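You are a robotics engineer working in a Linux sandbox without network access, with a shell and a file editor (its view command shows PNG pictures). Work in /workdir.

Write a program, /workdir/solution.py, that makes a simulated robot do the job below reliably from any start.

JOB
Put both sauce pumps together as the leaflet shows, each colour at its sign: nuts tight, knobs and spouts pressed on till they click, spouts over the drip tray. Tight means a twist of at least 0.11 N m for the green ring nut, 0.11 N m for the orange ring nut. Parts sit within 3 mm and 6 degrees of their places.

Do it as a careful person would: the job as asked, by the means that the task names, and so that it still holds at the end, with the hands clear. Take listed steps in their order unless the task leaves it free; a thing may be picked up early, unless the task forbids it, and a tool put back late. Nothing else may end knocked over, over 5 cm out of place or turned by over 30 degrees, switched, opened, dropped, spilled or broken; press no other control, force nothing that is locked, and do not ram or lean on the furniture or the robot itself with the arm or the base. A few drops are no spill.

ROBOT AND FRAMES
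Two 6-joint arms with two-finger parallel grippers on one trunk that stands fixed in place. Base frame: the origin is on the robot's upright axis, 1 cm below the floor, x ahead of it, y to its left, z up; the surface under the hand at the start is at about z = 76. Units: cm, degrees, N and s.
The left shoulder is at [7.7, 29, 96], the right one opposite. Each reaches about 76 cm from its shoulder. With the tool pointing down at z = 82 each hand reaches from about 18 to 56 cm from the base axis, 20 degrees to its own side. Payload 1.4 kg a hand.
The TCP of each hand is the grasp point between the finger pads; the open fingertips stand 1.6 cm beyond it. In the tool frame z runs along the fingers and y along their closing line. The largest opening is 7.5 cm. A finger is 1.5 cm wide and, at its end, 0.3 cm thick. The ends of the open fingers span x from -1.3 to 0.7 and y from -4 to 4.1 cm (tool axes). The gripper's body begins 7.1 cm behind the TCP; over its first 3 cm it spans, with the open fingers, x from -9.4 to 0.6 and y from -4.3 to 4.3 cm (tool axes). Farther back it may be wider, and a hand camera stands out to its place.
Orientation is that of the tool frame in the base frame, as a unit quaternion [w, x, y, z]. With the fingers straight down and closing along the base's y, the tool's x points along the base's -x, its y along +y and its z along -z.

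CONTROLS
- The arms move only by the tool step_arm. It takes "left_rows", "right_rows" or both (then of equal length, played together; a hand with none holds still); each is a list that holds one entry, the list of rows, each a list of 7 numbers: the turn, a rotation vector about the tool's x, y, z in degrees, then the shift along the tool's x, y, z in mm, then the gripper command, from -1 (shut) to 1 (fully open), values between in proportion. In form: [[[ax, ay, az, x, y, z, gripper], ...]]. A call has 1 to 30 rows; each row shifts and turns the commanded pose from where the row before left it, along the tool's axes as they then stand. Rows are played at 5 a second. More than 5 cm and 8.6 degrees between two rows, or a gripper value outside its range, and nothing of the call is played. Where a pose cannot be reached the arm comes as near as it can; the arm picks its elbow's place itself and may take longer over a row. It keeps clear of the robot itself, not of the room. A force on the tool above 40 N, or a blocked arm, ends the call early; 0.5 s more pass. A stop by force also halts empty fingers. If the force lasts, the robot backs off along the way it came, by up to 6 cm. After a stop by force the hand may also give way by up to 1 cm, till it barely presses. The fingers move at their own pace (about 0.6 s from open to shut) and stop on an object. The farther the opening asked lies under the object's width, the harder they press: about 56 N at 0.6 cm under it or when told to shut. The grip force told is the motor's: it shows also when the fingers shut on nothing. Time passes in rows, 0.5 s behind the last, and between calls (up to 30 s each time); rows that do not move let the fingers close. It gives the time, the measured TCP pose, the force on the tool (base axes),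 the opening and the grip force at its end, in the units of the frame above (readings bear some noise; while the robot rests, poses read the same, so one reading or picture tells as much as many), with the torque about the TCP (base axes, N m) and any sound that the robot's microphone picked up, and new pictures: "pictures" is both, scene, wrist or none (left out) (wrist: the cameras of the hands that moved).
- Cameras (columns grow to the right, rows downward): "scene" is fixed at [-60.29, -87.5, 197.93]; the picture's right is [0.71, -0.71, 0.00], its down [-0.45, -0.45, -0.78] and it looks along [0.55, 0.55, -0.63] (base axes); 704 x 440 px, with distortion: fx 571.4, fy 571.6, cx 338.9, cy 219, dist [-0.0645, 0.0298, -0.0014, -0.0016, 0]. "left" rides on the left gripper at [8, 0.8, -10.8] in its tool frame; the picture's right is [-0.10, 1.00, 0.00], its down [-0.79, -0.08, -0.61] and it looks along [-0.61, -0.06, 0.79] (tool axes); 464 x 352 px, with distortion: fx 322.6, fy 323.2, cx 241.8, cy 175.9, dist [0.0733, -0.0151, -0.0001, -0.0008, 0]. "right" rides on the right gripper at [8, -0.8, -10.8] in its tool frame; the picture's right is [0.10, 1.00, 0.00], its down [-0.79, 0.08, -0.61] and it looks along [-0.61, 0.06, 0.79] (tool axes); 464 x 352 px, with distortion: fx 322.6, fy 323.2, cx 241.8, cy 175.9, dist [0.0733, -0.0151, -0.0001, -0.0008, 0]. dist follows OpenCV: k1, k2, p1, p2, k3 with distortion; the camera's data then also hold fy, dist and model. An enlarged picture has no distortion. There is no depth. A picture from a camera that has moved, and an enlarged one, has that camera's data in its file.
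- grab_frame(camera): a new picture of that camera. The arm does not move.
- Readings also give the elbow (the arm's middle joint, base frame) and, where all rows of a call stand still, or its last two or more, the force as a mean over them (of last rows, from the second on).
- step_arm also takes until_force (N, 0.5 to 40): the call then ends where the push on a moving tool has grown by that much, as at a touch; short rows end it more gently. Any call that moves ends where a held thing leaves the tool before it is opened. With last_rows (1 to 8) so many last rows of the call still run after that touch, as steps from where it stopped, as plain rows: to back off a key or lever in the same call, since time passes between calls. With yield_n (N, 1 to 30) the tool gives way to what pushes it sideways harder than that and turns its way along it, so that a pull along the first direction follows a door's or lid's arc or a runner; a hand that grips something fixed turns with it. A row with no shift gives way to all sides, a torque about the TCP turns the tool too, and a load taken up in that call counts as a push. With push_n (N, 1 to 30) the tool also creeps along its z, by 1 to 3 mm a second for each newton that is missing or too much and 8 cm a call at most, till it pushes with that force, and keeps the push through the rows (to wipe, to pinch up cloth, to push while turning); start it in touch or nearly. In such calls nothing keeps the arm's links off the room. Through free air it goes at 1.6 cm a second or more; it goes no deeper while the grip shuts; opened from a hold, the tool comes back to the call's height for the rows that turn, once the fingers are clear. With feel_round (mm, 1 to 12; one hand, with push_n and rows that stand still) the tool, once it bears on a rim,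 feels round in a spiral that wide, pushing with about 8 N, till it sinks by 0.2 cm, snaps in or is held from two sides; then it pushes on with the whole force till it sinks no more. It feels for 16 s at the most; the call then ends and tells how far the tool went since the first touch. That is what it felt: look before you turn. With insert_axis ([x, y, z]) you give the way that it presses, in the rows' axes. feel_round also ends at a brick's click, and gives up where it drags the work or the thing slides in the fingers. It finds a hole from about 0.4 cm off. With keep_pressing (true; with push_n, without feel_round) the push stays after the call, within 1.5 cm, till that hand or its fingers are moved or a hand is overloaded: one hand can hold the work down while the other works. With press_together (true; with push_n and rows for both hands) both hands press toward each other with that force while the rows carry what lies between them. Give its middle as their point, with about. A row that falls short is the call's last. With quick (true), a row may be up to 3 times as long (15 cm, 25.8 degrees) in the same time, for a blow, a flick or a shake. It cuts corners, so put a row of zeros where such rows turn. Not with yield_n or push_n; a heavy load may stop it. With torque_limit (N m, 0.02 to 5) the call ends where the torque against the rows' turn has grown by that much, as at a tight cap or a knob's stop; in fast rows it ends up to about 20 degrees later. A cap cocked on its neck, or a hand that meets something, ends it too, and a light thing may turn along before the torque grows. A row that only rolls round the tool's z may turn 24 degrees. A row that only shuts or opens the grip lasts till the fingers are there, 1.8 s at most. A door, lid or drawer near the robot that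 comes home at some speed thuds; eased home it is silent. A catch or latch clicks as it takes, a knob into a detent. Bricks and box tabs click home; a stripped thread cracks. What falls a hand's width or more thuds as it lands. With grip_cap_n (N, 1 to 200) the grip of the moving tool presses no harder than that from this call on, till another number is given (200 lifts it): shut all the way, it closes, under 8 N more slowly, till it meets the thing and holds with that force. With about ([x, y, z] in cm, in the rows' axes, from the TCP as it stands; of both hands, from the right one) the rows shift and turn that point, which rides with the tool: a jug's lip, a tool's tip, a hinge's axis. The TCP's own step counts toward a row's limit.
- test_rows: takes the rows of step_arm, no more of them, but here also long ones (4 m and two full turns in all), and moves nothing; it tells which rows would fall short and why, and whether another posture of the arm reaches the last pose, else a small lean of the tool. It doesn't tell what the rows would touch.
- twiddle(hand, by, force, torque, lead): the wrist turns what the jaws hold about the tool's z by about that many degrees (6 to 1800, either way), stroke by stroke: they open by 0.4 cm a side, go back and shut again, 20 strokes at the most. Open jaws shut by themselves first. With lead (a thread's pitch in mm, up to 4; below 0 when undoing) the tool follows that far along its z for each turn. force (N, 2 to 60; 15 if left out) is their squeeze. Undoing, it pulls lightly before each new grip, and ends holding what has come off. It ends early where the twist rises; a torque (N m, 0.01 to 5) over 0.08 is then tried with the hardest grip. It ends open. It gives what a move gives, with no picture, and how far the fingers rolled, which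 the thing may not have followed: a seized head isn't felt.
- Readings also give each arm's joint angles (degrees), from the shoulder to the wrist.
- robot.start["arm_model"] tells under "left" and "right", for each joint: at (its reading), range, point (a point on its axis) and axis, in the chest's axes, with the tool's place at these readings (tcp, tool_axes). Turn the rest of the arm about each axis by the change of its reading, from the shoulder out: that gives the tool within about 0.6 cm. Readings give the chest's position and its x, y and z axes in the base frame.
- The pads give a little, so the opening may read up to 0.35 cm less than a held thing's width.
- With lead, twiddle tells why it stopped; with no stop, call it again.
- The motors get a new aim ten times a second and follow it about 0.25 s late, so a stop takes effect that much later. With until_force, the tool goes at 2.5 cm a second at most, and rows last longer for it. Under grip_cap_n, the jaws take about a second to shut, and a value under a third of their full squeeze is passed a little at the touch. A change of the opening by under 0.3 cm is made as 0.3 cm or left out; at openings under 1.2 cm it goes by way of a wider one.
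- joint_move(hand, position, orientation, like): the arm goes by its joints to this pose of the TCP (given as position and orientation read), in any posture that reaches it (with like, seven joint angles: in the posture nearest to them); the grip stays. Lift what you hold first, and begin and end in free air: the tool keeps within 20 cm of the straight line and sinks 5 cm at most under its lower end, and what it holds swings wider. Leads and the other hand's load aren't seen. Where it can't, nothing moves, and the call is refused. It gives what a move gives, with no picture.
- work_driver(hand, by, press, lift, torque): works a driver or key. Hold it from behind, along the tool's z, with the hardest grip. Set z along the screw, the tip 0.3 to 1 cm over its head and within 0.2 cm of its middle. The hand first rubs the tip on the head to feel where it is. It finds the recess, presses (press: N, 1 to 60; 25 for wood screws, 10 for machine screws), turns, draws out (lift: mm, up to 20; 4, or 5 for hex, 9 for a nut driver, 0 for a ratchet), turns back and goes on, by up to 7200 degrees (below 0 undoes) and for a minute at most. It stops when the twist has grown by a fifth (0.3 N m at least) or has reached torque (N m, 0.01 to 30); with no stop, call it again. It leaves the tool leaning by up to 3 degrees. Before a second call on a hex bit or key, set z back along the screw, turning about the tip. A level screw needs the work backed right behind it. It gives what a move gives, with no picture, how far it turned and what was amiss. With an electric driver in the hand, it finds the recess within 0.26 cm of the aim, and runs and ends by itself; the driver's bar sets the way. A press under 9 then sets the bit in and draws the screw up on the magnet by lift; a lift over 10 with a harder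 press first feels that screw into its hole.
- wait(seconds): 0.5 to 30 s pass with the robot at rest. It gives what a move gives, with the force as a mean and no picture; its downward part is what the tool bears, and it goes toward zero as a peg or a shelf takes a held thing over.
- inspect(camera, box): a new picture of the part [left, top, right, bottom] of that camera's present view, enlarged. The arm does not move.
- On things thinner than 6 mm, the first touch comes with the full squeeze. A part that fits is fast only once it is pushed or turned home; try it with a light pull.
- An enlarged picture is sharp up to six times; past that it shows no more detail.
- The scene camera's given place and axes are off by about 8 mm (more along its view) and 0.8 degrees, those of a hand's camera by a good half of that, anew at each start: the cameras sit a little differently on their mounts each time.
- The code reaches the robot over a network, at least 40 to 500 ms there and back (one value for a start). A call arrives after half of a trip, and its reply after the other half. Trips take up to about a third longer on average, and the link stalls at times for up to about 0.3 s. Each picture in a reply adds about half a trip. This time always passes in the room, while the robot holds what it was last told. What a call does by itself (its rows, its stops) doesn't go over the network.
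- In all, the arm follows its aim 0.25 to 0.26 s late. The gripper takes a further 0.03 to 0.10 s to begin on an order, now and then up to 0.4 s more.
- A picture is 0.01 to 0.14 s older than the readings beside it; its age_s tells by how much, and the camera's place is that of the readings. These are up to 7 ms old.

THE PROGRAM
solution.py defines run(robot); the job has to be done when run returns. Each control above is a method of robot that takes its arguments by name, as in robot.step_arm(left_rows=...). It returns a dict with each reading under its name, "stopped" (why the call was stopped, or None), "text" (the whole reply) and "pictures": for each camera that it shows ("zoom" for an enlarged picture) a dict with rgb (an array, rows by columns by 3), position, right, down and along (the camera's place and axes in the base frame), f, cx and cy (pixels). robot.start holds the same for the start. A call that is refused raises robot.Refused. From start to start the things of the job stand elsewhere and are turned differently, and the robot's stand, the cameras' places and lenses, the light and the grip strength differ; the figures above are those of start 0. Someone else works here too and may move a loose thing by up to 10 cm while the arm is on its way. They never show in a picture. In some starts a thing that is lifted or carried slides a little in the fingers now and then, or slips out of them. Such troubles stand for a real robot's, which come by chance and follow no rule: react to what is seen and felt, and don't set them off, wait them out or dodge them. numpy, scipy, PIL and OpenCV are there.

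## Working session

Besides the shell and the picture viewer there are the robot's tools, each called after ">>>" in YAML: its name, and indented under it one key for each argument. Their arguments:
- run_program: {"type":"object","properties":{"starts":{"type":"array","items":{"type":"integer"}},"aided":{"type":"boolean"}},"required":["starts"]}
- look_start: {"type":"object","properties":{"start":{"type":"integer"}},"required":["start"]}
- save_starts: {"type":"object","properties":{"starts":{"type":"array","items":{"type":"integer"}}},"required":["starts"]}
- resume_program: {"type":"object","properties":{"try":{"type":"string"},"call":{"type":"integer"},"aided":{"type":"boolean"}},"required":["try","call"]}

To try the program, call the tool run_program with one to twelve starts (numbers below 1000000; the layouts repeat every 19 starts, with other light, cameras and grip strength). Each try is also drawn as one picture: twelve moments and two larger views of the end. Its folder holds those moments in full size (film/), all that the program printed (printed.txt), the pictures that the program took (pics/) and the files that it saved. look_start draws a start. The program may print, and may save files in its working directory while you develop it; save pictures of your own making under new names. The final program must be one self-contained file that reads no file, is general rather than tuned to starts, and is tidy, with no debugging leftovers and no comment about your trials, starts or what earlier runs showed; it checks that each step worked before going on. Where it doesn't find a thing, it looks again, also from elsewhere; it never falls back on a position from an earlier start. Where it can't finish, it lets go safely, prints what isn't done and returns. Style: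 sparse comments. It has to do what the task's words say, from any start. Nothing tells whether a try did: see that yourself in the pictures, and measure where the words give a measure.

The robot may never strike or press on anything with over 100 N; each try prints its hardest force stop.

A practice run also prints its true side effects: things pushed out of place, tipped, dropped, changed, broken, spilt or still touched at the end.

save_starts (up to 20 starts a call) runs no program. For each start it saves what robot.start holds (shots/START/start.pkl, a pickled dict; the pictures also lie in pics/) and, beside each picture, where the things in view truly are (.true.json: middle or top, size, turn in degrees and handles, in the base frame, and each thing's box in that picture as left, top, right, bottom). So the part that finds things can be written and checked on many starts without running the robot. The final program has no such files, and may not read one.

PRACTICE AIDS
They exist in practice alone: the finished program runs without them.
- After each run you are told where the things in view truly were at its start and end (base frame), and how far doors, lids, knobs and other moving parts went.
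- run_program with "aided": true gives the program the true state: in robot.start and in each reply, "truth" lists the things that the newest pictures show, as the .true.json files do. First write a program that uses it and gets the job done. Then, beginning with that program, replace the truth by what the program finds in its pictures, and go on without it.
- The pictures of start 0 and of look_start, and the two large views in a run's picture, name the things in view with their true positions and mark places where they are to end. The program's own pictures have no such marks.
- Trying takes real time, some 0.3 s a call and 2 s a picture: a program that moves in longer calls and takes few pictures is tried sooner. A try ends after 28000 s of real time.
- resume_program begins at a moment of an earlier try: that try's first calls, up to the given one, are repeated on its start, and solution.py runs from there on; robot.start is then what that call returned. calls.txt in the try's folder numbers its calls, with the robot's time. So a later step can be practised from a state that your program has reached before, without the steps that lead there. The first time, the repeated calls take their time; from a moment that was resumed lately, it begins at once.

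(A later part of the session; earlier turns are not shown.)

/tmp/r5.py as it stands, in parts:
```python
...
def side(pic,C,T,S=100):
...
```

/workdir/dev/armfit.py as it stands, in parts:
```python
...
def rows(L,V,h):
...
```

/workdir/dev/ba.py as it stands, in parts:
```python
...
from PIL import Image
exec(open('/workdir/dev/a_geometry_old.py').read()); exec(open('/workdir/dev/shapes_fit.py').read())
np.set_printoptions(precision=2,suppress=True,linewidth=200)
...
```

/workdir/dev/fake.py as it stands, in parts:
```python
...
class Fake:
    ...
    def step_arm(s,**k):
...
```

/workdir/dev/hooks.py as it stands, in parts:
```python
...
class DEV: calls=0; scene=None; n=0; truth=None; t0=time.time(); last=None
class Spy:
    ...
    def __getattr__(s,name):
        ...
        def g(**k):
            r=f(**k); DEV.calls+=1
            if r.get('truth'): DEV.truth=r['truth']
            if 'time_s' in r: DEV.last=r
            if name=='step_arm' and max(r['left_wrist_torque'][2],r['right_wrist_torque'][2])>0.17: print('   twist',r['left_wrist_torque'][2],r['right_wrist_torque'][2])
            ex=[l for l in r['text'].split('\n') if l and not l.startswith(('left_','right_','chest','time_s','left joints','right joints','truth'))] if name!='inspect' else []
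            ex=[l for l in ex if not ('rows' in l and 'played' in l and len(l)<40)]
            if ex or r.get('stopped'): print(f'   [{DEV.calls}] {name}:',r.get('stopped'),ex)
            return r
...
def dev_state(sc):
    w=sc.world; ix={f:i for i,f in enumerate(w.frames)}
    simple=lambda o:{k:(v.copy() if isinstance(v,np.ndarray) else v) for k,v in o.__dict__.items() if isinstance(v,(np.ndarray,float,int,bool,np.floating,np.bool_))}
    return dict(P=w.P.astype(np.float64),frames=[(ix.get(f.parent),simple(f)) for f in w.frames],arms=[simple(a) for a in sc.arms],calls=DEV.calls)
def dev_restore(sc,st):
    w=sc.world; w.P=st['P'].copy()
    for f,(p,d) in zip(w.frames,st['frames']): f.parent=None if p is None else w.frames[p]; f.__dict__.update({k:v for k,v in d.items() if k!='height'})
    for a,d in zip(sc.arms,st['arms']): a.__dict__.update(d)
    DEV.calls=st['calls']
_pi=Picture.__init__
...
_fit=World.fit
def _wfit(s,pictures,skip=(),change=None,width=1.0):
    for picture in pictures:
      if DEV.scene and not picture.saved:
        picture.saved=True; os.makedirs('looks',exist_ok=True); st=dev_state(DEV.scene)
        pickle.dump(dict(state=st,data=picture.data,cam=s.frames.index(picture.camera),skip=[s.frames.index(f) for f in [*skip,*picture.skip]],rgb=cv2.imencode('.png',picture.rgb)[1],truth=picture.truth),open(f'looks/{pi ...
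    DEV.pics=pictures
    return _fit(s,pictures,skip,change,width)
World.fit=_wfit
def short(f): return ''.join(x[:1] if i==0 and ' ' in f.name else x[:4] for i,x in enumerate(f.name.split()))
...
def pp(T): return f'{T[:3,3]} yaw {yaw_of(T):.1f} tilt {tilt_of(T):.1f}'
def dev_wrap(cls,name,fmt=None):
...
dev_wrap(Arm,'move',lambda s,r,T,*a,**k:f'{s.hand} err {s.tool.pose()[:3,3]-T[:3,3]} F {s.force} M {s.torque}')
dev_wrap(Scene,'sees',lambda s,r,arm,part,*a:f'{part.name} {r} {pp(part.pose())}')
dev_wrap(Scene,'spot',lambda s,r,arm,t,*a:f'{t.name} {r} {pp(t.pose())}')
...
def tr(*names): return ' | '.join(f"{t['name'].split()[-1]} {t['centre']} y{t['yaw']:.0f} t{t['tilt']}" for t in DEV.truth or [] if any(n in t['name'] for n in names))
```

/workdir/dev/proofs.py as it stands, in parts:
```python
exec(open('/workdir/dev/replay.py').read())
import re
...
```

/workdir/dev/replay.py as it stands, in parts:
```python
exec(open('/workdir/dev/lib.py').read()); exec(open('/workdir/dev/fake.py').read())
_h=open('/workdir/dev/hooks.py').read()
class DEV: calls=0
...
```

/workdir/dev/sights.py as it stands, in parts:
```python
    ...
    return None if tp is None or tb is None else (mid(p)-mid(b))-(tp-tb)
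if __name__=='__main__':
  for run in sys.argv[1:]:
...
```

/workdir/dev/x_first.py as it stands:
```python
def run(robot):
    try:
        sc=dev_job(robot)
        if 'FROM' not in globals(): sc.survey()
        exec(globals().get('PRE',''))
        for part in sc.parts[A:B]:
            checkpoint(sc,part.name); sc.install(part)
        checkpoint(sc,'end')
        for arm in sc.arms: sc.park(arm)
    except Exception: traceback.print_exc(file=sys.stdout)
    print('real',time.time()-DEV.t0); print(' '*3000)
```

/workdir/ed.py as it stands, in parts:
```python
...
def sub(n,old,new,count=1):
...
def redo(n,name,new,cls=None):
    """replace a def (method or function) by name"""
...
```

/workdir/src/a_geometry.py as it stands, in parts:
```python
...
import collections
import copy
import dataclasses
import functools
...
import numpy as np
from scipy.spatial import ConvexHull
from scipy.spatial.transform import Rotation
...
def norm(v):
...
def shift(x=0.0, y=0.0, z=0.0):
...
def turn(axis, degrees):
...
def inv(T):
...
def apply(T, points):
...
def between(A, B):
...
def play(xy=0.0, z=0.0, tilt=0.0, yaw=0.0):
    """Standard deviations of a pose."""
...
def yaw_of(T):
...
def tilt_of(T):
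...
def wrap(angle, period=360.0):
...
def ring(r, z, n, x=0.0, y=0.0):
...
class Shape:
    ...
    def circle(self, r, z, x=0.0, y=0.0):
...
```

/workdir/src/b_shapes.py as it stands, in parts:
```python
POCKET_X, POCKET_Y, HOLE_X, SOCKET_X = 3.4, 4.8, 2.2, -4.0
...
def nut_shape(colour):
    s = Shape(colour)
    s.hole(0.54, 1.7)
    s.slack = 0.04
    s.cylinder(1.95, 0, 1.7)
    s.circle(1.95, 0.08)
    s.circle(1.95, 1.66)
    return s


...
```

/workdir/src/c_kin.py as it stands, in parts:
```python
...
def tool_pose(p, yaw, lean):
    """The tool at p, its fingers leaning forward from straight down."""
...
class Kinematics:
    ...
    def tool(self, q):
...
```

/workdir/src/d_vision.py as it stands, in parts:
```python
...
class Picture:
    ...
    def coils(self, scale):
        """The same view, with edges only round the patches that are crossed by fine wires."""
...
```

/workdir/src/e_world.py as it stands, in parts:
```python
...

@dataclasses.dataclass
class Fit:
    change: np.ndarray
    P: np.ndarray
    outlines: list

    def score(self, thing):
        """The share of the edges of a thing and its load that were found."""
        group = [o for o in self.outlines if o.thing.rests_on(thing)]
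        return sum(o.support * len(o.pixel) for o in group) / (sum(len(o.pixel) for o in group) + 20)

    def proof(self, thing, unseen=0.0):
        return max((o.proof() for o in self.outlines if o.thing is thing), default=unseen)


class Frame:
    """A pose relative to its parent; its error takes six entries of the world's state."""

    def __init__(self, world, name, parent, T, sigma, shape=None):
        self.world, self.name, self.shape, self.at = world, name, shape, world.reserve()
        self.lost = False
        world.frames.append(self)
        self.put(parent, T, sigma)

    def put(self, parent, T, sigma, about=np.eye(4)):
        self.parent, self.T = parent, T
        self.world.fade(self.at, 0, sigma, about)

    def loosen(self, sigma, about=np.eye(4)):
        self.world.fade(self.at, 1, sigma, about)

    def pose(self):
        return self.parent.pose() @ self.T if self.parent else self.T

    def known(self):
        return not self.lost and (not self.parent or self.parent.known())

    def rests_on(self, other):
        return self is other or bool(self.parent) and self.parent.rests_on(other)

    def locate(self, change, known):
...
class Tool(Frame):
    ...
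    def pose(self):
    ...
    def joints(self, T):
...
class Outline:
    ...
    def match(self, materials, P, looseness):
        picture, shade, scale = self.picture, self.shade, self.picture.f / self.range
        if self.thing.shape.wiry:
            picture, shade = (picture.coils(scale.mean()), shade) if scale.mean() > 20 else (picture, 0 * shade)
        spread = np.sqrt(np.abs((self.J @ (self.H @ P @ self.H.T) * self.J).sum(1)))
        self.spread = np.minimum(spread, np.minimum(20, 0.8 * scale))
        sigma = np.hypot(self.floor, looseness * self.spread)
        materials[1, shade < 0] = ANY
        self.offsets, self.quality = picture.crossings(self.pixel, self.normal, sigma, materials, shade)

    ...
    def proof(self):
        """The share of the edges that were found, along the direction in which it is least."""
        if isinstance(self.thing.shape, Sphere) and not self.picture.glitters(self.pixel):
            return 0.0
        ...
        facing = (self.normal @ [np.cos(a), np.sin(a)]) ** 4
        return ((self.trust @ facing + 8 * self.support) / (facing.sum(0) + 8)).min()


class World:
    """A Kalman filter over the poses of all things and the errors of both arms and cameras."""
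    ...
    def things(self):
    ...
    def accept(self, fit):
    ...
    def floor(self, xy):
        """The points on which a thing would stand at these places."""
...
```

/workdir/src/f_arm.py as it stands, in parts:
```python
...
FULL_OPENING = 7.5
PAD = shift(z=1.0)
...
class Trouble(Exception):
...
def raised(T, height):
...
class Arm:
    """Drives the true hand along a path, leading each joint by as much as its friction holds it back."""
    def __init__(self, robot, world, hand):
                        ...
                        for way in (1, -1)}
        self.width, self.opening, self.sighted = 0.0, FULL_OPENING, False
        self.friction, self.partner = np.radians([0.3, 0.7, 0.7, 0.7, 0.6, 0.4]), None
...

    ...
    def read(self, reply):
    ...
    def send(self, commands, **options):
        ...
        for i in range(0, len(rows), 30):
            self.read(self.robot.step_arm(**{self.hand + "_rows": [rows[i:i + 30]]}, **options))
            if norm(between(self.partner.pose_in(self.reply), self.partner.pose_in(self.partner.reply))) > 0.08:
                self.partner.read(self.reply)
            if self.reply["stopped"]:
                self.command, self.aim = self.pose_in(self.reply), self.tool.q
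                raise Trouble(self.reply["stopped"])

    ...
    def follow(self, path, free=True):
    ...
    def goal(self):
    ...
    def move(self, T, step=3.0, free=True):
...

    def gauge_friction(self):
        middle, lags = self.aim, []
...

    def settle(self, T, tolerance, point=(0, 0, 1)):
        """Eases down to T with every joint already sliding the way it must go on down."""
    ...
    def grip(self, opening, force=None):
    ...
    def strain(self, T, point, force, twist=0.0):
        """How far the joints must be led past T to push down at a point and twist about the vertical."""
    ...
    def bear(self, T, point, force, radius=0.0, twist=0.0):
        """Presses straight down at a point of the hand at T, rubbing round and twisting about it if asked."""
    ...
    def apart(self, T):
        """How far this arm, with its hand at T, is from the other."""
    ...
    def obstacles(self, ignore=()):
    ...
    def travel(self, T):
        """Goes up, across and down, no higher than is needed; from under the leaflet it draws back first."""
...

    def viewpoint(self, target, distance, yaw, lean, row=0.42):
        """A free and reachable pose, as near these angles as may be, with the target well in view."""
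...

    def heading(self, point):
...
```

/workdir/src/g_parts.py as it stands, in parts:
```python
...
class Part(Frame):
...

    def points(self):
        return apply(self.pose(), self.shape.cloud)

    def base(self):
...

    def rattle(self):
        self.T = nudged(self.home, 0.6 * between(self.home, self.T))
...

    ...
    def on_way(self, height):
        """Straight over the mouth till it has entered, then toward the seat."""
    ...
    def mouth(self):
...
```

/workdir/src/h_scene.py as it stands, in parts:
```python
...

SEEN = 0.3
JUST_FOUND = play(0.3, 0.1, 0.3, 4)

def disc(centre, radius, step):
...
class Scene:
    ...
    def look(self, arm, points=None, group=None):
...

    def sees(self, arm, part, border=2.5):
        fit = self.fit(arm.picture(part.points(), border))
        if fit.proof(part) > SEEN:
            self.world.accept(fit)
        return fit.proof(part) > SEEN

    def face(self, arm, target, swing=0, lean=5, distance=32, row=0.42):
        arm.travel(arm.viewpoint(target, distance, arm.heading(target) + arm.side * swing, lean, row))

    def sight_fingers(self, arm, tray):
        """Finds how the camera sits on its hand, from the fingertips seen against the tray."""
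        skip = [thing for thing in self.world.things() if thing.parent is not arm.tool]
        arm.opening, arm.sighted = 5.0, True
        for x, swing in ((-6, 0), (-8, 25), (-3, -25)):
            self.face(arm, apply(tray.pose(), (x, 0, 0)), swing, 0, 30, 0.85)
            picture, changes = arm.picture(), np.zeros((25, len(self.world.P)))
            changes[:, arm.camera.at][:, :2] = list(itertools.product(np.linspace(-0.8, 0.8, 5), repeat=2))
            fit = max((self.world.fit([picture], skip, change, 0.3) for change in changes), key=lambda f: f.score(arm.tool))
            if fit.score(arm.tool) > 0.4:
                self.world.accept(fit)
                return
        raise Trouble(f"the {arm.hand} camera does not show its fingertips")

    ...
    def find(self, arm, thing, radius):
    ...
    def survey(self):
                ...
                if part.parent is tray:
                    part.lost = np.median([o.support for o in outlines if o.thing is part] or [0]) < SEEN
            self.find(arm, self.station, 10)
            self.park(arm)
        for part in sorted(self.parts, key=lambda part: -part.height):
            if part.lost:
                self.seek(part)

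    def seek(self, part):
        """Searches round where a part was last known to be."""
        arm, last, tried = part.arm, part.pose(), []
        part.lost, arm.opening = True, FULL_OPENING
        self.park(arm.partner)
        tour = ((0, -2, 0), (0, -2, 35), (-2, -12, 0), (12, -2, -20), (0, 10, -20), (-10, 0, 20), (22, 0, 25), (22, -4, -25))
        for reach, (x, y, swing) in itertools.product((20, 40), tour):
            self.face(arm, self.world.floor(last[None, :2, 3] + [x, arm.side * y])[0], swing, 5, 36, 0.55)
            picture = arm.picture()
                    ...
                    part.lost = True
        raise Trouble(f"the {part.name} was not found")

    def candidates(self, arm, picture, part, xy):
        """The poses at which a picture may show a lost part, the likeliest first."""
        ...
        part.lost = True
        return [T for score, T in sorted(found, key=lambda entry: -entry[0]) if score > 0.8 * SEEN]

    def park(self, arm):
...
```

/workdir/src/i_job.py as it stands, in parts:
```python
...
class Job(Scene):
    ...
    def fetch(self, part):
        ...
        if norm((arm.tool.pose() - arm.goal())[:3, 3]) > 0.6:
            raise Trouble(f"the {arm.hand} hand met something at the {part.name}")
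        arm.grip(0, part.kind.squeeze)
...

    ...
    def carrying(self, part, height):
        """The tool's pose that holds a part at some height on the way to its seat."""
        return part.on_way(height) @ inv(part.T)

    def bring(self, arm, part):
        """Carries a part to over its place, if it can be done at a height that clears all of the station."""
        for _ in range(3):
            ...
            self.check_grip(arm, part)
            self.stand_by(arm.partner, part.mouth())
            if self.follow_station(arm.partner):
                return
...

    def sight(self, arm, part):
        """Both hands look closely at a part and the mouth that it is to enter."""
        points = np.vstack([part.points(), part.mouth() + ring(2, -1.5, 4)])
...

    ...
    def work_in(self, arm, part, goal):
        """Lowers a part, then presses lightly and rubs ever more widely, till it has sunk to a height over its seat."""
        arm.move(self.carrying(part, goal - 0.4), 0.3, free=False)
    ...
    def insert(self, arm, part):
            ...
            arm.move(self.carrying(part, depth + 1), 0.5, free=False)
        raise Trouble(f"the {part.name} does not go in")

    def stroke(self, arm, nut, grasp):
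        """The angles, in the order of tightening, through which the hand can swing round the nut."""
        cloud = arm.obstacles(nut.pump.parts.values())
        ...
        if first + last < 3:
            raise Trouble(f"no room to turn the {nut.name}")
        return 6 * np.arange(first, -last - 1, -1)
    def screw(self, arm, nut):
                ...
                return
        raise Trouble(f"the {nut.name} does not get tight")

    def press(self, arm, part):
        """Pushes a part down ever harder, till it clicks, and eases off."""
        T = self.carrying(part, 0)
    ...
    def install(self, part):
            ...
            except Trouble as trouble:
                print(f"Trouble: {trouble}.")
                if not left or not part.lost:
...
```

View /tmp/m.png

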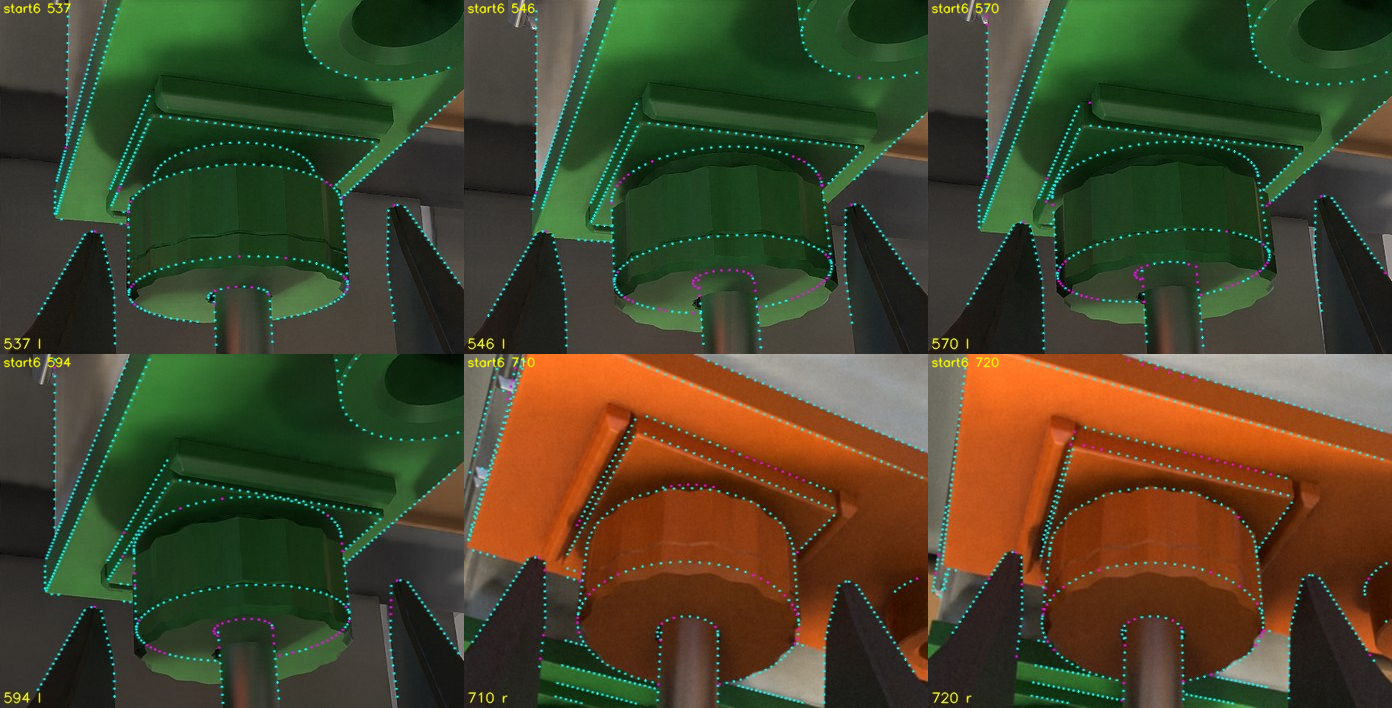

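```bash
cd /workdir && cp -r src src_026 && cat > e.py <<'E'
from ed import *
sub('b_shapes','''    s.circle(1.95, 0.08)
    s.circle(1.95, 1.66)
''','''    for z in (0.08, 1.2, 1.66):
        s.circle(1.95, z)
''')
sub('e_world','''        return ((self.trust @ facing + 8 * self.support) / (facing.sum(0) + 8)).min()''',
'''        return self.bonus * ((self.trust @ facing + 8 * self.support) / (facing.sum(0) + 8)).min()''')
sub('e_world','''        picture, shade, scale = self.picture, self.shade, self.picture.f / self.range
        if self.thing.shape.wiry:
            picture, shade = (picture.coils(scale.mean()), shade) if scale.mean() > 20 else (picture, 0 * shade)
''','''        picture, shade, scale, self.bonus = self.picture, self.shade, self.picture.f / self.range, 1.0
        if self.thing.shape.wiry and scale.mean() > 20:
            picture, self.bonus = picture.coils(scale.mean()), 1.7
        elif self.thing.shape.wiry:
            shade = 0 * shade
''')
# ---- arm
sub('f_arm','self.width, self.opening, self.sighted = 0.0, FULL_OPENING, False','self.width, self.opening, self.sighted, self.clicks = 0.0, FULL_OPENING, False, 0')
sub('f_arm','''            self.read(self.robot.step_arm(**{self.hand + "_rows": [rows[i:i + 30]]}, **options))
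''','''            try:
                self.read(self.robot.step_arm(**{self.hand + "_rows": [rows[i:i + 30]]}, **options))
            except self.robot.Refused as refusal:
                self.reply = {**self.reply, "stopped": str(refusal), "text": ""}
            self.clicks += any(sound in self.reply["text"] for sound in ("snap", "click"))
''')
sub('f_arm','''    def gauge_friction(self):''','''    def reach(self, T, tolerance):
        """Moves slowly to T, corrects what it falls short, and tells how far off it stays."""
        for _ in range(3):
            self.move(T, 0.45)
            miss = norm((self.tool.pose() - T) @ PAD[:, 3])
            if miss < tolerance or self.force[2] > 6:
                break
        return miss

    def gauge_friction(self):''')
sub('f_arm','''    def viewpoint(self''','''    def rise_clear(self):
        cloud = self.obstacles()
        poses = [raised(self.goal(), height) for height in range(13)]
        self.move(max(poses, key=lambda T: min(self.room(T, cloud), 1.5) - (self.margin(T) < -2)), 0.6, free=False)

    def viewpoint(self''')
# ---- parts
s=open(path('g_parts')).read()
a,b=s.index('@dataclasses'),s.index('    def points(self)')
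s=s[:a]+'''@dataclasses.dataclass
class Kind:
    name: str
    shape: object
    spot: tuple            # where to look for it first on the left tray
    pad: float             # the height at which the finger pads take it
    width: float
    period: int            # degrees after which it looks the same; 0 if round
    mouth: tuple           # the part, and the point of it, that it meets first
    seat: tuple            # the part, and the point of it, where its foot ends up
    loose: tuple = (0.03, 0.03, 0.3, 1.5)    # its play in the seat
    setbacks: tuple = (0,)  # how far short of its middle the pads may take it
    recess: float = 0.0    # how far above its foot it meets the mouth
    release: float = 0.0   # height above the seat at which it is let go
    accuracy: float = 0.08
    squeeze: float = 30.0
    fixing: str = "rests"


KINDS = [
    Kind("jar", jar_shape, (12, -4.8), 6.6, 5.6, 180, ("pocket", 0, 4.6), ("pocket", 0, 0.85),
         loose=(0.13, 0.03, 0.2, 1), setbacks=(2.5, 4.2)),
    Kind("lid", lid_shape, (12, 5.7), 1.5, 5.8, 360, ("jar", 0, 8.5), ("jar", 0, 7.78),
         loose=(0.12, 0.03, 0.2, 1), setbacks=(0.8, 2.4, 4.0)),
    Kind("barrel", barrel_shape, (0, -6.8), 9.4, 3.0, 90, ("lid", HOLE_X, 1.5), ("lid", HOLE_X, -6.35)),
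    Kind("ball", ball_shape, (-9, -7.3), 1.2, 1.6, 0, ("barrel", 0, 9.7), ("barrel", 0, 0.6),
         release=9.45, accuracy=0.15, squeeze=15, fixing="sinks"),
    Kind("spring", spring_shape, (-9, -1.8), 3.3, 2.2, 0, ("barrel", 0, 9.7), ("barrel", 0, 2.3),
         release=5.8, squeeze=15, fixing="sinks"),
    Kind("piston", piston_shape, (0, 0), 6.6, 1.0, 0, ("barrel", 0, 9.7), ("barrel", 0, 6.35),
         loose=(0.05, 0.1, 5, 1), release=0.2),
    Kind("nut", nut_shape, (-9, 9.7), 1.25, 3.95, 0, ("piston", 0, 8.5), ("barrel", 0, 8.53),
         recess=1.3, release=0.95, fixing="screws"),
    Kind("collar", collar_shape, (-9, 3.7), 1.25, 2.2, 0, ("piston", 0, 8.5), ("nut", 0, 1.7),
         loose=(0.07, 0.03, 0.3, 1), release=0.1),
    Kind("knob", knob_shape, (-3.5, 5.2), 1.3, 3.4, 0, ("piston", 0, 8.5), ("piston", 0, 7.3),
         release=0.4, squeeze=55, fixing="clicks"),
    Kind("spout", spout_shape, (2.5, 10.4), 4.4, 1.16, 360, ("lid", SOCKET_X, 2.8), ("lid", SOCKET_X, 1.5),
         loose=(0.03, 0.03, 0.5, 3), release=0.4, squeeze=55, fixing="clicks"),
]


class Part(Frame):
    def __init__(self, pump, kind):
        spot = shift(kind.spot[0], pump.arm.side * kind.spot[1])
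        super().__init__(pump.arm.world, f"{pump.name} {kind.name}", pump.tray, spot, play(0.15, 0.02, 0.3, 1.5),
                         kind.shape(pump.colour))
        self.pump, self.kind, self.arm, self.pad = pump, kind, pump.arm, kind.pad
        self.height, self.spin, self.home = self.shape.cloud[:, 2].max(), 0, shift(kind.seat[1], 0, kind.seat[2])
        self.origin, self.grasp = self.pose(), np.eye(4)
        self.lost, self.fast, self.done = kind.name == "ball", False, False

    def set_down(self, T, sigma):
        self.put(self.world.table, inv(self.world.table.T) @ T, sigma, pose(R=T[:3, :3].T))
        self.lost = False

    def held(self):
        return self.parent is self.arm.tool

    def gripped(self):
        return -0.55 < self.arm.width - self.kind.width < 0.3

    def depth(self):
        return self.mouth()[2] - self.seat()[2, 3]

'''+s[b:]
open(path('g_parts'),'w').write(s)
# ---- scene
sub('h_scene','SEEN = 0.3\n','GLIMPSED, SEEN = 0.3, 0.44\n')
sub('h_scene','or [0]) < SEEN','or [0]) < GLIMPSED')
sub('h_scene','if score > 0.8 * SEEN','if score > 0.85 * GLIMPSED')
sub('h_scene','''        for part in sorted(self.parts, key=lambda part: -part.height):
            if part.lost:
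                self.seek(part)
''','''        for part in sorted(self.parts, key=lambda part: -part.height):
            if part.lost:
                self.seek(part)
        self.share_out([pump.parts["ball"] for pump in self.pumps])

    def share_out(self, twins):
        """Of two parts that are alike, each pump gets the one on its side."""
        left, right = (part.pose() for part in twins)
        if left[1, 3] < right[1, 3] and not any(part.lost for part in twins):
            for part, T in zip(twins, (right, left)):
                part.set_down(T, JUST_FOUND)
''')
redo('h_scene','sees','''
    def sees(self, arm, part, border=2.5):
        fit = self.fit(arm.picture(part.points(), border))
        if fit.proof(part) > SEEN:
            self.world.accept(fit)
            return fit
        return None

    def likeliest(self, part, poses, sigma, pictures, about=np.eye(4)):
        """Puts a part where it best explains the pictures: as it is, unless one of the poses does clearly better."""
        best = self.world.fit(pictures), part.T, self.world.P.copy()
        score = best[0].score(part) + 0.12
        for T in poses if score < 0.72 else ():
            part.put(part.parent, T, sigma, about)
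            fit = self.world.fit(pictures)
            if fit.score(part) > score:
                best, score = (fit, T, self.world.P.copy()), fit.score(part)
            if score > 0.72:
                break
        fit, part.T, self.world.P = best
        return fit
''')
redo('h_scene','seek','''
    def tour(self, part):
        """Views from which to search: round where a part was last known to be, then over all of the table."""
        last = part.pose()[:3, 3]
        for x, y, swing in ((0, -2, 0), (0, -2, 35), (-2, -12, 0), (12, -2, -20), (0, 10, -20), (-10, 0, 20)):
            yield part.arm, last[:2] + [x, part.arm.side * y], swing, disc(last, 20, 0.25)
        for arm, (x, y, swing) in itertools.product((part.arm, part.arm.partner), (
                (-12, 4, 0), (-12, 24, -20), (0, 16, 30), (0, 36, 0), (14, 28, 20), (14, 10, -25), (-20, 14, 20))):
            target = apply(self.station.pose(), (x, arm.side * y, 0))
            yield arm, target[:2], swing, disc(target, 25, 0.25)

    def seek(self, part):
        last, tried, part.lost = part.pose(), [], True
        for arm, target, swing, places in self.tour(part):
            self.park(arm.partner)
            arm.opening = FULL_OPENING
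            self.face(arm, self.world.floor(target[None])[0], swing, 5, 36, 0.55)
            picture = arm.picture()
            self.world.accept(self.fit(picture))
            for T in self.candidates(picture, part, places):
                if sum(norm(between(T, earlier)) < 0.6 for earlier in tried) < 2:
                    tried.append(T)
                    part.set_down(T, JUST_FOUND)
                    if self.sees(arm, part):
                        return True
                    part.lost = True
        part.set_down(last, JUST_FOUND)
        part.lost = True
        return False
''')
sub('h_scene','def candidates(self, arm, picture, part, xy)','def candidates(self, picture, part, xy)')
redo('h_scene','stand_by','''
    def stand_by(self, arm, target, swing=0):
        """Takes a hand out of the other's way, to where it sees the work from the side."""
        arm.opening = FULL_OPENING
        arm.travel(arm.viewpoint(target, 39, yaw_of(self.station.pose()) - (68 + swing) * arm.side, 25, 0.9))
''')
redo('h_scene','follow_station','''
    def unmoved(self, arm, thing):
        """Looks whether a tray or the station still stands where it did, and finds it anew if not."""
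        fit = self.fit(arm.picture())
        if fit.score(thing) > 0.45:
            self.world.accept(fit)
            return True
        before = thing.pose()
        thing.loosen(play(5, 0, 0, 10))
        if not self.spot(arm, thing, 12):
            self.park(arm.partner)
            self.find(arm, thing, 14)
            return False
        return norm(between(before, thing.pose())) < 1
''')
E
python3 e.py
cat > src/i_plan.py <<'E'


# ---------------------------------------------------------------- choosing a grasp

Plan = collections.namedtuple("Plan", "cost arm grasp goal")


def remembered(method):
    """Keeps a planner's results for each arm and pose."""
    def lookup(self, arm, T, *more):
        key = method, arm, (T.round(2) + 0.0).tobytes(), more
        if key not in self.results:
            self.results[key] = method(self, arm, T, *more)
        return self.results[key]
    return lookup


class Planner:
    """Finds a grasp with which a part can be both taken and put where it is to go."""

    def __init__(self, scene, part):
        self.scene, self.part, self.results, kind = scene, part, {}, part.kind
        hands = [thing for thing in scene.world.things() if any(thing.rests_on(arm.tool) for arm in scene.arms)]
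        self.cloud = part.arm.obstacles(hands + [part])
        choices = itertools.product(range(0, 360, 180 if kind.period > 90 else 15), range(-10, 66, 5), kind.setbacks)
        self.grasps = [(abs(lean - 15) + 5 * back, turn(Z, yaw) @ tool_pose((-back, 0, part.pad), 0, lean) @ inv(PAD))
                       for yaw, lean, back in choices]

    @remembered
    def effort(self, arm, T, lift, twist):
        """How awkward it is for the hand to be at T, to rise from there and to twist either way."""
        swing = abs(wrap(yaw_of(T @ turn(Z, 90)) - 90 - arm.heading(T[:3, 3])))
        if swing > 110 or arm.margin(T) < 1:
            return np.inf
        pad = pose((T @ PAD)[:3, 3])
        margin = min(map(arm.margin, [raised(T, lift)] + [pad @ turn(Z, a) @ inv(pad) @ T for a in {-twist, 0, twist}]))
        return swing / 5 + 2 * max(0, 15 - margin) if margin > 1 else np.inf

    @remembered
    def room(self, arm, T):
        return min(arm.room(raised(T, up), self.cloud, self.part.kind.width + 1.6) for up in (0, 3))

    def carry(self, start, goals, lift, twist=0):
        plans = []
        for arm, (cost, grasp) in itertools.product(self.scene.arms, self.grasps):
            cost += self.effort(arm, start @ grasp, 8, 0) + 45 * (arm is not self.part.pump.arm)
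            if cost < np.inf:
                plans += [Plan(cost + self.effort(arm, goal @ grasp, lift, twist), arm, grasp, goal) for goal in goals]
        plans = sorted((plan for plan in plans if plan.cost < np.inf), key=lambda plan: plan.cost)
        for gap, plan in itertools.product((0.2, 0.0), plans):
            if all(self.room(plan.arm, T @ plan.grasp) > gap for T in (start, plan.goal)):
                return plan
        return None

    def to_seat(self, start):
        part, kind = self.part, self.part.kind
        goals = [part.seat() @ shift(z=kind.release) @ turn(Z, spin) for spin in range(0, 360, kind.period or 15)]
        return self.carry(start, goals, part.depth() + 2 - kind.release, 24 * (kind.fixing == "screws"))

    def to_stopover(self):
        """A way to a free place from which the part can be taken on to its seat."""
        part, station = self.part, self.scene.station.pose()
        tall = cKDTree(self.cloud[self.cloud[:, 2] > self.scene.world.floor(self.cloud[:, :2])[:, 2] + 0.25, :2])
        places = [station @ shift(-7, y, 1.47) for y in (0, -5, 5)]
        for y, x, pump in itertools.product(range(-8, 11, 3), (-4, -8, 0, 4, 8, 12), self.scene.pumps):
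            places.append(pump.tray.pose() @ shift(x, pump.arm.side * y))
        for yaw, place in itertools.product((0, 30, -30, 90, -90) if part.kind.period > 90 else (0,), places):
            rest = place @ turn(Z, yaw)
            if tall.query(apply(rest, part.shape.cloud)[:, :2])[0].min() > 0.8:
                plan = self.carry(part.pose(), [rest @ turn(Z, spin) for spin in range(0, 360, part.kind.period or 15)], 5)
                if plan and self.to_seat(rest):
                    return plan
        raise Trouble(f"no way to take the {part.name}")
E
rm src/i_job.py; cat > src/j_job.py <<'E'


# ---------------------------------------------------------------- the job

IN_GRIP = np.r_[0.06, 0.03, 0.06, np.radians([0.7, 1.0, 1.0])]
SLID = np.r_[0.4, 0.05, 0.4, np.radians([1.5, 6, 2])]
PITCH, TIGHT = 0.3, 0.33


class Job(Scene):
    def confirm(self, part):
        """Looks closely at a part that is about to be taken, and at its neighbours."""
        part.loosen(play(0.05, 0, 0, 0.5), pose(R=part.pose()[:3, :3].T))
        fit = self.sees(part.arm, part, 3.5)
        gone = [o.thing for o in fit.outlines if o.support < 0.12 and len(o.pixel) > 80] if fit else [part]
        for other in gone:
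            if other in self.parts and not other.done:
                self.recall(other)
                raise Trouble(f"the {other.name} was not where it had been")

    def recall(self, part):
        arm, tray, part.lost = part.pump.arm, part.pump.tray, True
        self.park(arm.partner)
        arm.opening = FULL_OPENING
        self.face(arm, apply(tray.pose(), (0, 0, 2)), distance=36)
        if self.unmoved(arm, tray) or part.parent is not tray:
            self.seek(part)
        else:
            part.lost = False

    def take(self, part, plan):
        arm, grasp, kind = plan.arm, plan.grasp, part.kind
        part.arm, hover = arm, part.points()[:, 2].max() - (part.pose() @ grasp @ PAD)[2, 3] + 1.8
        self.park(arm.partner)
        arm.opening = min(kind.width + 3.0, FULL_OPENING)
        arm.travel(raised(part.pose() @ grasp, hover + 1.5))
        self.confirm(part)
        arm.opening = min(kind.width + 1.6, FULL_OPENING)
        arm.settle(raised(part.pose() @ grasp, hover), 0.2)
        self.confirm(part)
        if arm.reach(part.pose() @ grasp, 0.25) > 0.6:
            raise Trouble(f"the {arm.hand} hand met something at the {part.name}")
        arm.grip(0, kind.squeeze)
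        if not part.gripped():
            part.pad += 0.12 if arm.width > kind.width else -0.12
            raise Trouble(f"the {arm.hand} hand missed the {part.name}")
        part.origin, held = part.pose(), inv(arm.tool.pose()) @ part.pose()
        held = shift(y=-(held @ grasp @ PAD)[1, 3]) @ held
        part.put(arm.tool, held, IN_GRIP, inv(held) @ PAD)
        arm.move(raised(arm.goal(), 3.5), 0.6)
        self.check_grip(part)

    def check_grip(self, part):
        if not part.gripped():
            raise Trouble(f"the {part.name} is not in the {part.arm.hand} hand")

    def fetch(self, part):
        planner = Planner(self, part)
        plan = planner.to_seat(part.pose())
        if not plan:
            plan = planner.to_stopover()
            self.take(part, plan)
            self.put_down(part, plan.goal)
            plan = planner.to_seat(plan.goal)
        self.take(part, plan)
        part.spin = yaw_of(inv(part.seat()) @ plan.goal)

    def put_down(self, part, T):
        arm = part.arm
        arm.travel(raised(T, 4) @ inv(part.T))
        self.world.accept(self.fit_held(part, [arm.picture()]))
        arm.settle(raised(T, 3) @ inv(part.T), 0.1, part.T[:3, 3])
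        arm.move(raised(T, -0.3) @ inv(part.T), 0.3, free=False)
        self.check_grip(part)
        part.set_down(T, JUST_FOUND)
        self.leave(part, part.points()[:, 2].max())

    def leave(self, part, top):
        arm = part.arm
        arm.grip(part.kind.width + 1.2)
        arm.move(raised(arm.goal(), top + 3 - (arm.goal() @ PAD)[2, 3]), 0.6)

    def carrying(self, part, height):
        """The tool's pose that holds a part at some height on the way to its seat."""
        return part.on_way(height) @ inv(part.T)

    def bring(self, part, swing):
        """Carries a part to over its place, if it can be done at a height that clears all of the station."""
        arm = part.arm
        for _ in range(3):
            self.park(arm.partner)
            cloud, seat = arm.obstacles(), part.seat()[2, 3]
            top = max(apply(t.pose(), t.shape.cloud)[:, 2].max() for t in self.world.things() if t.rests_on(self.station))
            poses = [self.carrying(part, z - seat) for z in np.linspace(top + 1.5, part.mouth()[2] + 1.2, 6)]
            arm.travel(next((T for T in poses if arm.margin(T) > 4 and arm.room(T, cloud) > 1), poses[-1]))
            self.check_grip(part)
            self.stand_by(arm.partner, part.mouth(), swing)
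            if self.unmoved(arm.partner, self.station):
                return
        raise Trouble("the station does not stay in its place")

    def fit_held(self, part, pictures):
        slides = [PAD @ shift(x, 0, z) @ turn(Y, angle) @ inv(PAD) @ part.T
                  for x, z in ((0, 0), (0.2, 0.6)) for angle in (0, -8, 8, -16, 16, -26, 26)]
        return self.likeliest(part, slides, SLID, pictures, inv(part.T) @ PAD)

    def sight(self, part):
        """Both hands look closely at a part and the mouth that it is to enter."""
        self.check_grip(part)
        points = np.vstack([part.points(), part.mouth() + ring(2, -1.5, 4)])
        fit = self.fit_held(part, [arm.picture(points[points[:, 2] > part.mouth()[2] - 4]) for arm in self.arms])
        if fit.score(self.station) < 0.35:
            raise Trouble(f"the place of the {part.name} is not in sight")
        self.world.accept(fit)
        return fit

    def jostled(self, pump):
        self.station.loosen(play(0.08, 0, 0, 0.4))
        for part in self.parts:
            if part.pump is pump and part.done:
                part.rattle()

    def work_in(self, part, goal):
        """Lowers a part, then presses lightly and rubs ever more widely, till it has sunk to a height over its seat."""
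        part.arm.move(self.carrying(part, goal - 0.4), 0.3, free=False)
        for radius in (0, 0.2, 0.35, 0.5):
            if part.rise() < goal:
                break
            T = self.carrying(part, part.rise() - 0.6)
            part.arm.bear(T, (T @ part.T)[:3, 3], 1.8, radius, 6 * radius * bool(part.kind.period))
        return part.rise() < goal

    def lower(self, part):
        kind = part.kind
        stages = [part.depth() - kind.recess - 0.5, kind.release + 0.15]
        entered = all(self.work_in(part, goal) for goal in stages if goal >= stages[1])
        return entered and (kind.fixing != "clicks" or self.press(part))

    def insert(self, part):
        arm, accuracy = part.arm, part.kind.accuracy
        self.jostled(part.pump)
        self.sight(part)
        for _ in range(3):
            for _ in range(3):
                arm.settle(self.carrying(part, part.depth() + 0.5), accuracy, part.T[:3, 3])
                self.sight(part)
                if part.miss() < 1.3 * accuracy:
                    break
            if self.lower(part):
                return
            part.loosen(IN_GRIP, inv(part.T) @ PAD)
            self.jostled(part.pump)
            self.sight(part)
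            arm.move(self.carrying(part, part.depth() + 1), 0.5, free=False)
        raise Trouble(f"the {part.name} does not go in")

    def press(self, part):
        """Pushes a part down ever harder, till it clicks, and eases off."""
        arm, T = part.arm, self.carrying(part, 0)
        foot, clicks = (T @ part.T)[:3, 3], arm.clicks
        for force in range(6, 50, 2):
            arm.bear(T, foot, force)
            part.fast = arm.clicks > clicks
            if part.fast or norm(arm.force) > 34:
                break
        arm.run([arm.tool.joints(T)] * 8, False, np.outer(np.linspace(1, 0, 8), arm.strain(T, foot, force)))
        return part.fast

    def stroke(self, nut):
        """The angles, in the order of tightening, through which the hand can swing round the nut."""
        arm = nut.arm
        cloud = arm.obstacles(nut.pump.parts.values())

        def free(angle):
            poses = [nut.hand(angle, rise) for rise in (0, 1.5)]
            return all(arm.margin(T) > 4 and arm.apart(T) > 20 and arm.room(T, cloud, 5.4) > 0.6 for T in poses)

        runs = [list(run) for good, run in itertools.groupby(range(120, -121, -8), free) if good]
        angles = max(runs, key=len, default=[])
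        if len(angles) < 4:
            raise Trouble(f"no room to turn the {nut.name}")
        spare = max(0, len(angles) - 20) // 2
        return np.array(angles[spare:len(angles) - spare])

    def regrip(self, nut, angle, to_angle):
        arm, rise = nut.arm, nut.rise()
        arm.grip(nut.kind.width + 1.5)
        arm.follow([nut.hand(a, rise + 0.5) for a in np.linspace(angle, to_angle, abs(to_angle - angle) // 8 + 2)])
        self.jostled(nut.pump)
        nut.put(nut.base(), nut.home @ shift(z=rise), play(0.04, 0.02, 0.5, 1))
        self.look(arm, apply(nut.seat(), ring(3, 0, 6)))
        arm.reach(nut.hand(to_angle, nut.rise()), 0.3)
        arm.grip(0, 21)
        self.check_grip(nut)

    def twist(self, nut, angles):
        """Turns the gripped nut through the angles, or till it resists; gives the angle reached and whether it did."""
        arm, rise = nut.arm, nut.rise()
        height = (inv(nut.seat()) @ arm.tool.pose() @ inv(nut.grasp))[2, 3]
        for some in np.array_split(angles[1:], len(angles) // 2 if rise < 0.2 else 1):
            sunk = PITCH * (angles[0] - some) / 360
            path = [nut.hand(a, height - 0.1 - down) for a, down in zip(some, sunk)]
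            arm.run([arm.tool.joints(T) for T in path], False, [arm.strain(T, nut.seat()[:3, 3], 2.5) for T in path])
            resists = arm.torque[2] > TIGHT
            if resists:
                break
        arm.move(nut.hand(some[-1] + 2 * resists, height - sunk[-1]), free=False)
        nut.T = nut.home @ shift(z=max(rise - 0.95 * sunk[-1], 0))
        return some[-1], resists

    def screw(self, nut):
        """Turns the nut down stroke by stroke, till it resists and does so again from a new grip.

        The grip is light enough to slip before the thread is strained."""
        arm, angle, resisted = nut.arm, 0, False
        self.park(arm.partner)
        angles = self.stroke(nut)
        if arm.opening:
            arm.opening = nut.kind.width + 2
            arm.travel(nut.hand(0, nut.depth() + 1.5))
            self.look(arm)
            arm.move(nut.hand(0, nut.rise() + 0.5), 0.5)
        for _ in range(1800 // np.ptp(angles) + 2):
            self.regrip(nut, angle, angles[0])
            angle, resists = self.twist(nut, angles)
            if resists and resisted and angles[0] - angle <= 48:
                return
            resisted = resists
        raise Trouble(f"the {nut.name} does not get tight")

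    def check_seat(self, part):
        """Looks whether a part sits in its place, or has stuck on the way in."""
        kind = part.kind
        if kind.fixing == "sinks":
            part.T = part.home @ shift(z=min(kind.release, part.depth() - 0.2))
            if self.sees(part.arm, part):
                raise Trouble(f"the {part.name} has not sunk into its barrel")
            part.T = part.home
            return
        stuck = [part.home @ shift(z=rise) for rise in np.arange(0, part.depth() + 0.3, 0.35)]
        for swing in (0, 30, -30, None):
            points = part.points()
            pictures = [arm.picture(points[points[:, 2] > points[:, 2].max() - 5], 2.5) for arm in self.arms]
            fit = self.likeliest(part, stuck, play(0.3, 0.2, 4, 5), pictures)
            if fit.proof(part) > GLIMPSED:
                break
            if swing is None:
                part.lost = not part.fast
                raise Trouble(f"the {part.name} is not to be seen in its place")
            self.park(part.arm.partner)
            self.face(part.arm, part.mouth(), swing, 20, 26)
        self.world.accept(fit)
        offset = inv(part.home) @ part.T
        if abs(offset[2, 3]) > 0.27 or tilt_of(offset) > 4 + 2 * kind.loose[2] or kind.period and abs(yaw_of(offset)) > 6:
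            raise Trouble(f"the {part.name} is not properly in its place")

    def attempt(self, part, swing):
        if part.lost and not self.seek(part):
            raise Trouble(f"the {part.name} was not found")
        if not part.fast:
            if not part.held():
                self.fetch(part)
            self.bring(part, swing)
            self.insert(part)
            self.check_grip(part)
        if part.held():
            self.jostled(part.pump)
            part.settle_in()
        if part.kind.fixing == "screws":
            self.screw(part)
        if not part.arm.opening:
            self.leave(part, max(part.mouth()[2], part.points()[:, 2].max()))
        part.loosen(play(z=0.12))
        self.check_seat(part)

    def recover(self, part):
        """Takes stock after a mishap and lifts the hand clear."""
        arm = part.arm
        if part.held() and part.fast:
            part.settle_in()
        if part.held() and not part.gripped():
            part.set_down(part.pose(), JUST_FOUND)
            part.lost = True
        if not part.held() and not arm.opening:
            arm.grip(max(arm.width, part.kind.width) + 1.2)
        arm.rise_clear()

    def install(self, part):
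        for number, swing in enumerate((0, 0, -20, 15, -35, 0, 15)):
            try:
                if number:
                    self.recover(part)
                self.attempt(part, swing)
                part.done = True
                return
            except Trouble as trouble:
                print(f"Trouble: {trouble}.")
        raise Trouble(f"the {part.name} could not be fitted")

    def withdraw(self):
        """Puts back whatever is still held and takes both hands clear."""
        for part in filter(Part.held, self.parts):
            with contextlib.suppress(Trouble):
                self.recover(part)
                self.park(part.arm.partner)
                if part.held():
                    self.put_down(part, part.origin)
        for arm in sorted(self.arms, key=lambda arm: -abs(arm.goal()[1, 3] - self.station.pose()[1, 3])):
            with contextlib.suppress(Trouble):
                if not arm.opening and not any(part.parent is arm.tool for part in self.parts):
                    arm.grip(arm.width + 1.2)
                self.park(arm)


def run(robot):
    job = Job(robot)
    try:
        job.survey()
        for part in job.parts:
            job.install(part)
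    except Trouble as trouble:
        print(f"Stopping: {trouble}.")
    finally:
        job.withdraw()
    missing = [part.name for part in job.parts if not part.done]
    print(f"Not fitted: {', '.join(missing)}." if missing else "Both pumps are put together.")
E
cat > e.py <<'E'
from ed import *
sub('a_geometry','import copy\n','import contextlib\nimport copy\n')
sub('a_geometry','import ConvexHull','import ConvexHull, cKDTree')
sub('g_parts','''    def rattle(self):''','''    def settle_in(self):
        """From now on the part belongs to its seat and no longer to the hand."""
        threaded = self.kind.fixing == "screws"
        self.grasp, self.spin, self.fast = turn(Z, self.spin) @ inv(self.T), 0, self.fast or threaded
        self.put(self.base(), self.home @ shift(z=threaded * self.kind.release), play(*self.kind.loose))

    def hand(self, angle, rise):
        return self.seat() @ shift(z=rise) @ turn(Z, angle) @ self.grasp

    def rattle(self):''')
# hooks
s=open('dev/hooks.py').read()
s=s[:s.index("dev_wrap(Scene,'sees'")]+'''_sees=Scene.sees
def sees(s,arm,part,*a):
    r=_sees(s,arm,part,*a); print(f'  sees[{DEV.calls}] {part.name} {bool(r)} {DEV.fit.proof(part):.2f} {pp(part.pose())}'); return r
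Scene.sees=sees
dev_wrap(Scene,'spot',lambda s,r,arm,t,*a:f'{t.name} {r} {pp(t.pose())}')
dev_wrap(Scene,'likeliest',lambda s,r,p,*a:f'{p.name} score {r.score(p):.2f} proof {r.proof(p):.2f} station {r.score(s.station):.2f}')
_fp=lambda s,r,*a:r and f'{s.part.name} {r.arm.hand} cost {r.cost:.0f} lean {180-tilt_of(r.grasp):.0f} pad {(r.grasp@PAD)[:3,3]} goal {pp(r.goal)}'
dev_wrap(Planner,'to_seat',_fp); dev_wrap(Planner,'to_stopover',_fp)
dev_wrap(Job,'sight',lambda s,r,part:f'{part.name} {r.score(part):.2f} off {pp(inv(part.seat()@turn(Z,part.spin))@part.pose())} pad {(inv(part.T)@PAD)[:3,3]} lean {180-tilt_of(part.T):.1f}')
dev_wrap(Arm,'bear',lambda s,r,T,p,*a:f'{a} d {apply(s.tool.pose()@inv(T),p)-p} F {s.force} M {s.torque}')
dev_wrap(Job,'work_in',lambda s,r,part,g:f'{r} rise {part.rise():.2f} goal {g:.2f} miss {part.miss():.2f}')
dev_wrap(Job,'stroke',lambda s,r,*a:f'{r[[0,-1]]}')
dev_wrap(Job,'twist',lambda s,r,n,a:f'{r[0]} {r[1]} rise {n.rise():.2f} '+tr(n.pump.name+' ring'))
dev_wrap(Job,'check_seat',lambda s,r,p:f'{p.name} {pp(inv(p.seat())@p.pose())}')
dev_wrap(Job,'press',lambda s,r,p:f'{r}')
'''+s[s.index('def tr('):]
s=s.replace("    return _fit(s,pictures,skip,change,width)","    DEV.fit=_fit(s,pictures,skip,change,width); return DEV.fit")
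s=s.replace("print('   twist',","print('   Mz',")
s=s.replace("calls=DEV.calls)","calls=DEV.calls,hands=[sc.arms.index(p.arm) for p in sc.parts])")
s=s.replace("    DEV.calls=st['calls']","""    for i,p in enumerate(sc.parts):
        if 'hands' in st: p.arm=sc.arms[st['hands'][i]]
        else: p.done=p.rests_on(sc.station)
    DEV.calls=st['calls']""")
open('dev/hooks.py','w').write(s)
sub('x_first','''        for arm in sc.arms: sc.park(arm)
    except Exception: traceback.print_exc(file=sys.stdout)
''','''    except Exception: traceback.print_exc(file=sys.stdout)
    try: sc.withdraw()
    except Exception: traceback.print_exc(file=sys.stdout)
''')
E
python3 e.py
cat > dev/dry.py <<'E'
# dry run: perfect vision and tracking, checks planning on made-up layouts
exec(open('/workdir/dev/replay.py').read())
class FF:
    outlines=[]
    def score(s,t): return 1
    def proof(s,t): return 0 if t.rests_on(CUR.station) and t.kind.fixing=='sinks' else 1
World.fit=lambda *a,**k:FF(); World.accept=lambda *a:None; Arm.picture=lambda *a,**k:None
Part.gripped=lambda s:True; Job.press=lambda s,p:setattr(p,'fast',True) or True
LOG=[]
def screw(s,nut):
    s.park(nut.arm.partner); a=s.stroke(nut); nut.T=nut.home
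    if np.ptp(a)<70: LOG.append(f'{nut.name[0]}stroke{np.ptp(a)}')
Job.screw=screw
_take=Job.take
def take(s,part,plan):
    if plan.cost>85 or plan.arm is not part.pump.arm: LOG.append(f'{short(part)}:{plan.arm.hand[0]}{180-tilt_of(plan.grasp):.0f}/{plan.cost:.0f}')
    _take(s,part,plan)
Job.take=take
_so=Planner.to_stopover
def so(s):
    t=time.time(); r=_so(s); LOG.append(f'RELAY {short(s.part)} {time.time()-t:.0f}s'); return r
Planner.to_stopover=so
def dry(x,y,yaw,moves={}):
    global CUR
    sc=CUR=Job(Fake(0)); LOG.clear()
    sc.station.parent.T=shift(x,y,-0.2)@turn(Z,yaw); sc.station.lost=False
    for p in sc.pumps: p.tray.lost=False
    for p in sc.parts: p.lost=False
    for a in sc.arms: a.friction=a.friction*0; a.move(tool_pose((27,a.side*27,104),0,12))
    for i,T in moves.items(): sc.parts[i].T=sc.parts[i].T@T
    for p in sc.parts:
        try: sc.attempt(p,0)
        except Trouble as e:
            LOG.append(f'FAIL {p.name}: {e}'); p.put(p.base(),p.home,play())
            for a in sc.arms: a.opening=5; a.move(tool_pose((27,a.side*32,104),0,12))
        p.done=True
    sc.withdraw(); print((x,y,yaw),*LOG,flush=True)
if __name__=='__main__':
    for a in sys.argv[1:]: t=time.time(); dry(*eval(a))
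E
time (python3 dev/dry.py 50.5,16,4 55,17,8 56,17,-8 35,17,8 & python3 dev/dry.py 57,0,0 56,-12,8 33,0,0 '45,3,0,{2:turn(Z,180),3:turn(Z,170)}'; wait)
```

```text
Traceback (most recent call last):
  File "/workdir/dev/dry.py", line 39, in <module>
    for a in sys.argv[1:]: t=time.time(); dry(*eval(a))
                                          ~~~^^^^^^^^^^
  File "/workdir/dev/dry.py", line 32, in dry
    try: sc.attempt(p,0)
         ~~~~~~~~~~^^^^^
  File "/workdir/src/j_job.py", line 262, in attempt
    self.fetch(part)
    ~~~~~~~~~~^^^^^^
  File "/workdir/src/j_job.py", line 65, in fetch
    self.take(part, plan)
    ~~~~~~~~~^^^^^^^^^^^^
  File "/workdir/dev/dry.py", line 17, in take
    _take(s,part,plan)
    ~~~~~^^^^^^^^^^^^^
  File "/workdir/src/j_job.py", line 37, in take
    self.confirm(part)
    ~~~~~~~~~~~~^^^^^^
  File "/workdir/src/j_job.py", line 14, in confirm
    fit = self.sees(part.arm, part, 3.5)
  File "/workdir/src/h_scene.py", line 37, in sees
    fit = self.fit(arm.picture(part.points(), border))
  File "/workdir/src/h_scene.py", line 28, in fit
    others = [thing for thing in self.world.things() if not thing.rests_on(picture.camera.parent)]
                                                                           ^^^^^^^^^^^^^^
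AttributeError: 'NoneType' object has no attribute 'camera'
Traceback (most recent call last):
  File "/workdir/dev/dry.py", line 39, in <module>
    for a in sys.argv[1:]: t=time.time(); dry(*eval(a))
                                          ~~~^^^^^^^^^^
  File "/workdir/dev/dry.py", line 32, in dry
    try: sc.attempt(p,0)
         ~~~~~~~~~~^^^^^
  File "/workdir/src/j_job.py", line 262, in attempt
    self.fetch(part)
    ~~~~~~~~~~^^^^^^
  File "/workdir/src/j_job.py", line 65, in fetch
    self.take(part, plan)
    ~~~~~~~~~^^^^^^^^^^^^
  File "/workdir/dev/dry.py", line 17, in take
    _take(s,part,plan)
    ~~~~~^^^^^^^^^^^^^
  File "/workdir/src/j_job.py", line 37, in take
    self.confirm(part)
    ~~~~~~~~~~~~^^^^^^
  File "/workdir/src/j_job.py", line 14, in confirm
    fit = self.sees(part.arm, part, 3.5)
  File "/workdir/src/h_scene.py", line 37, in sees
    fit = self.fit(arm.picture(part.points(), border))
  File "/workdir/src/h_scene.py", line 28, in fit
    others = [thing for thing in self.world.things() if not thing.rests_on(picture.camera.parent)]
                                                                           ^^^^^^^^^^^^^^
AttributeError: 'NoneType' object has no attribute 'camera'

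real	0m0.886s
user	0m1.616s
sys	0m0.088s
```

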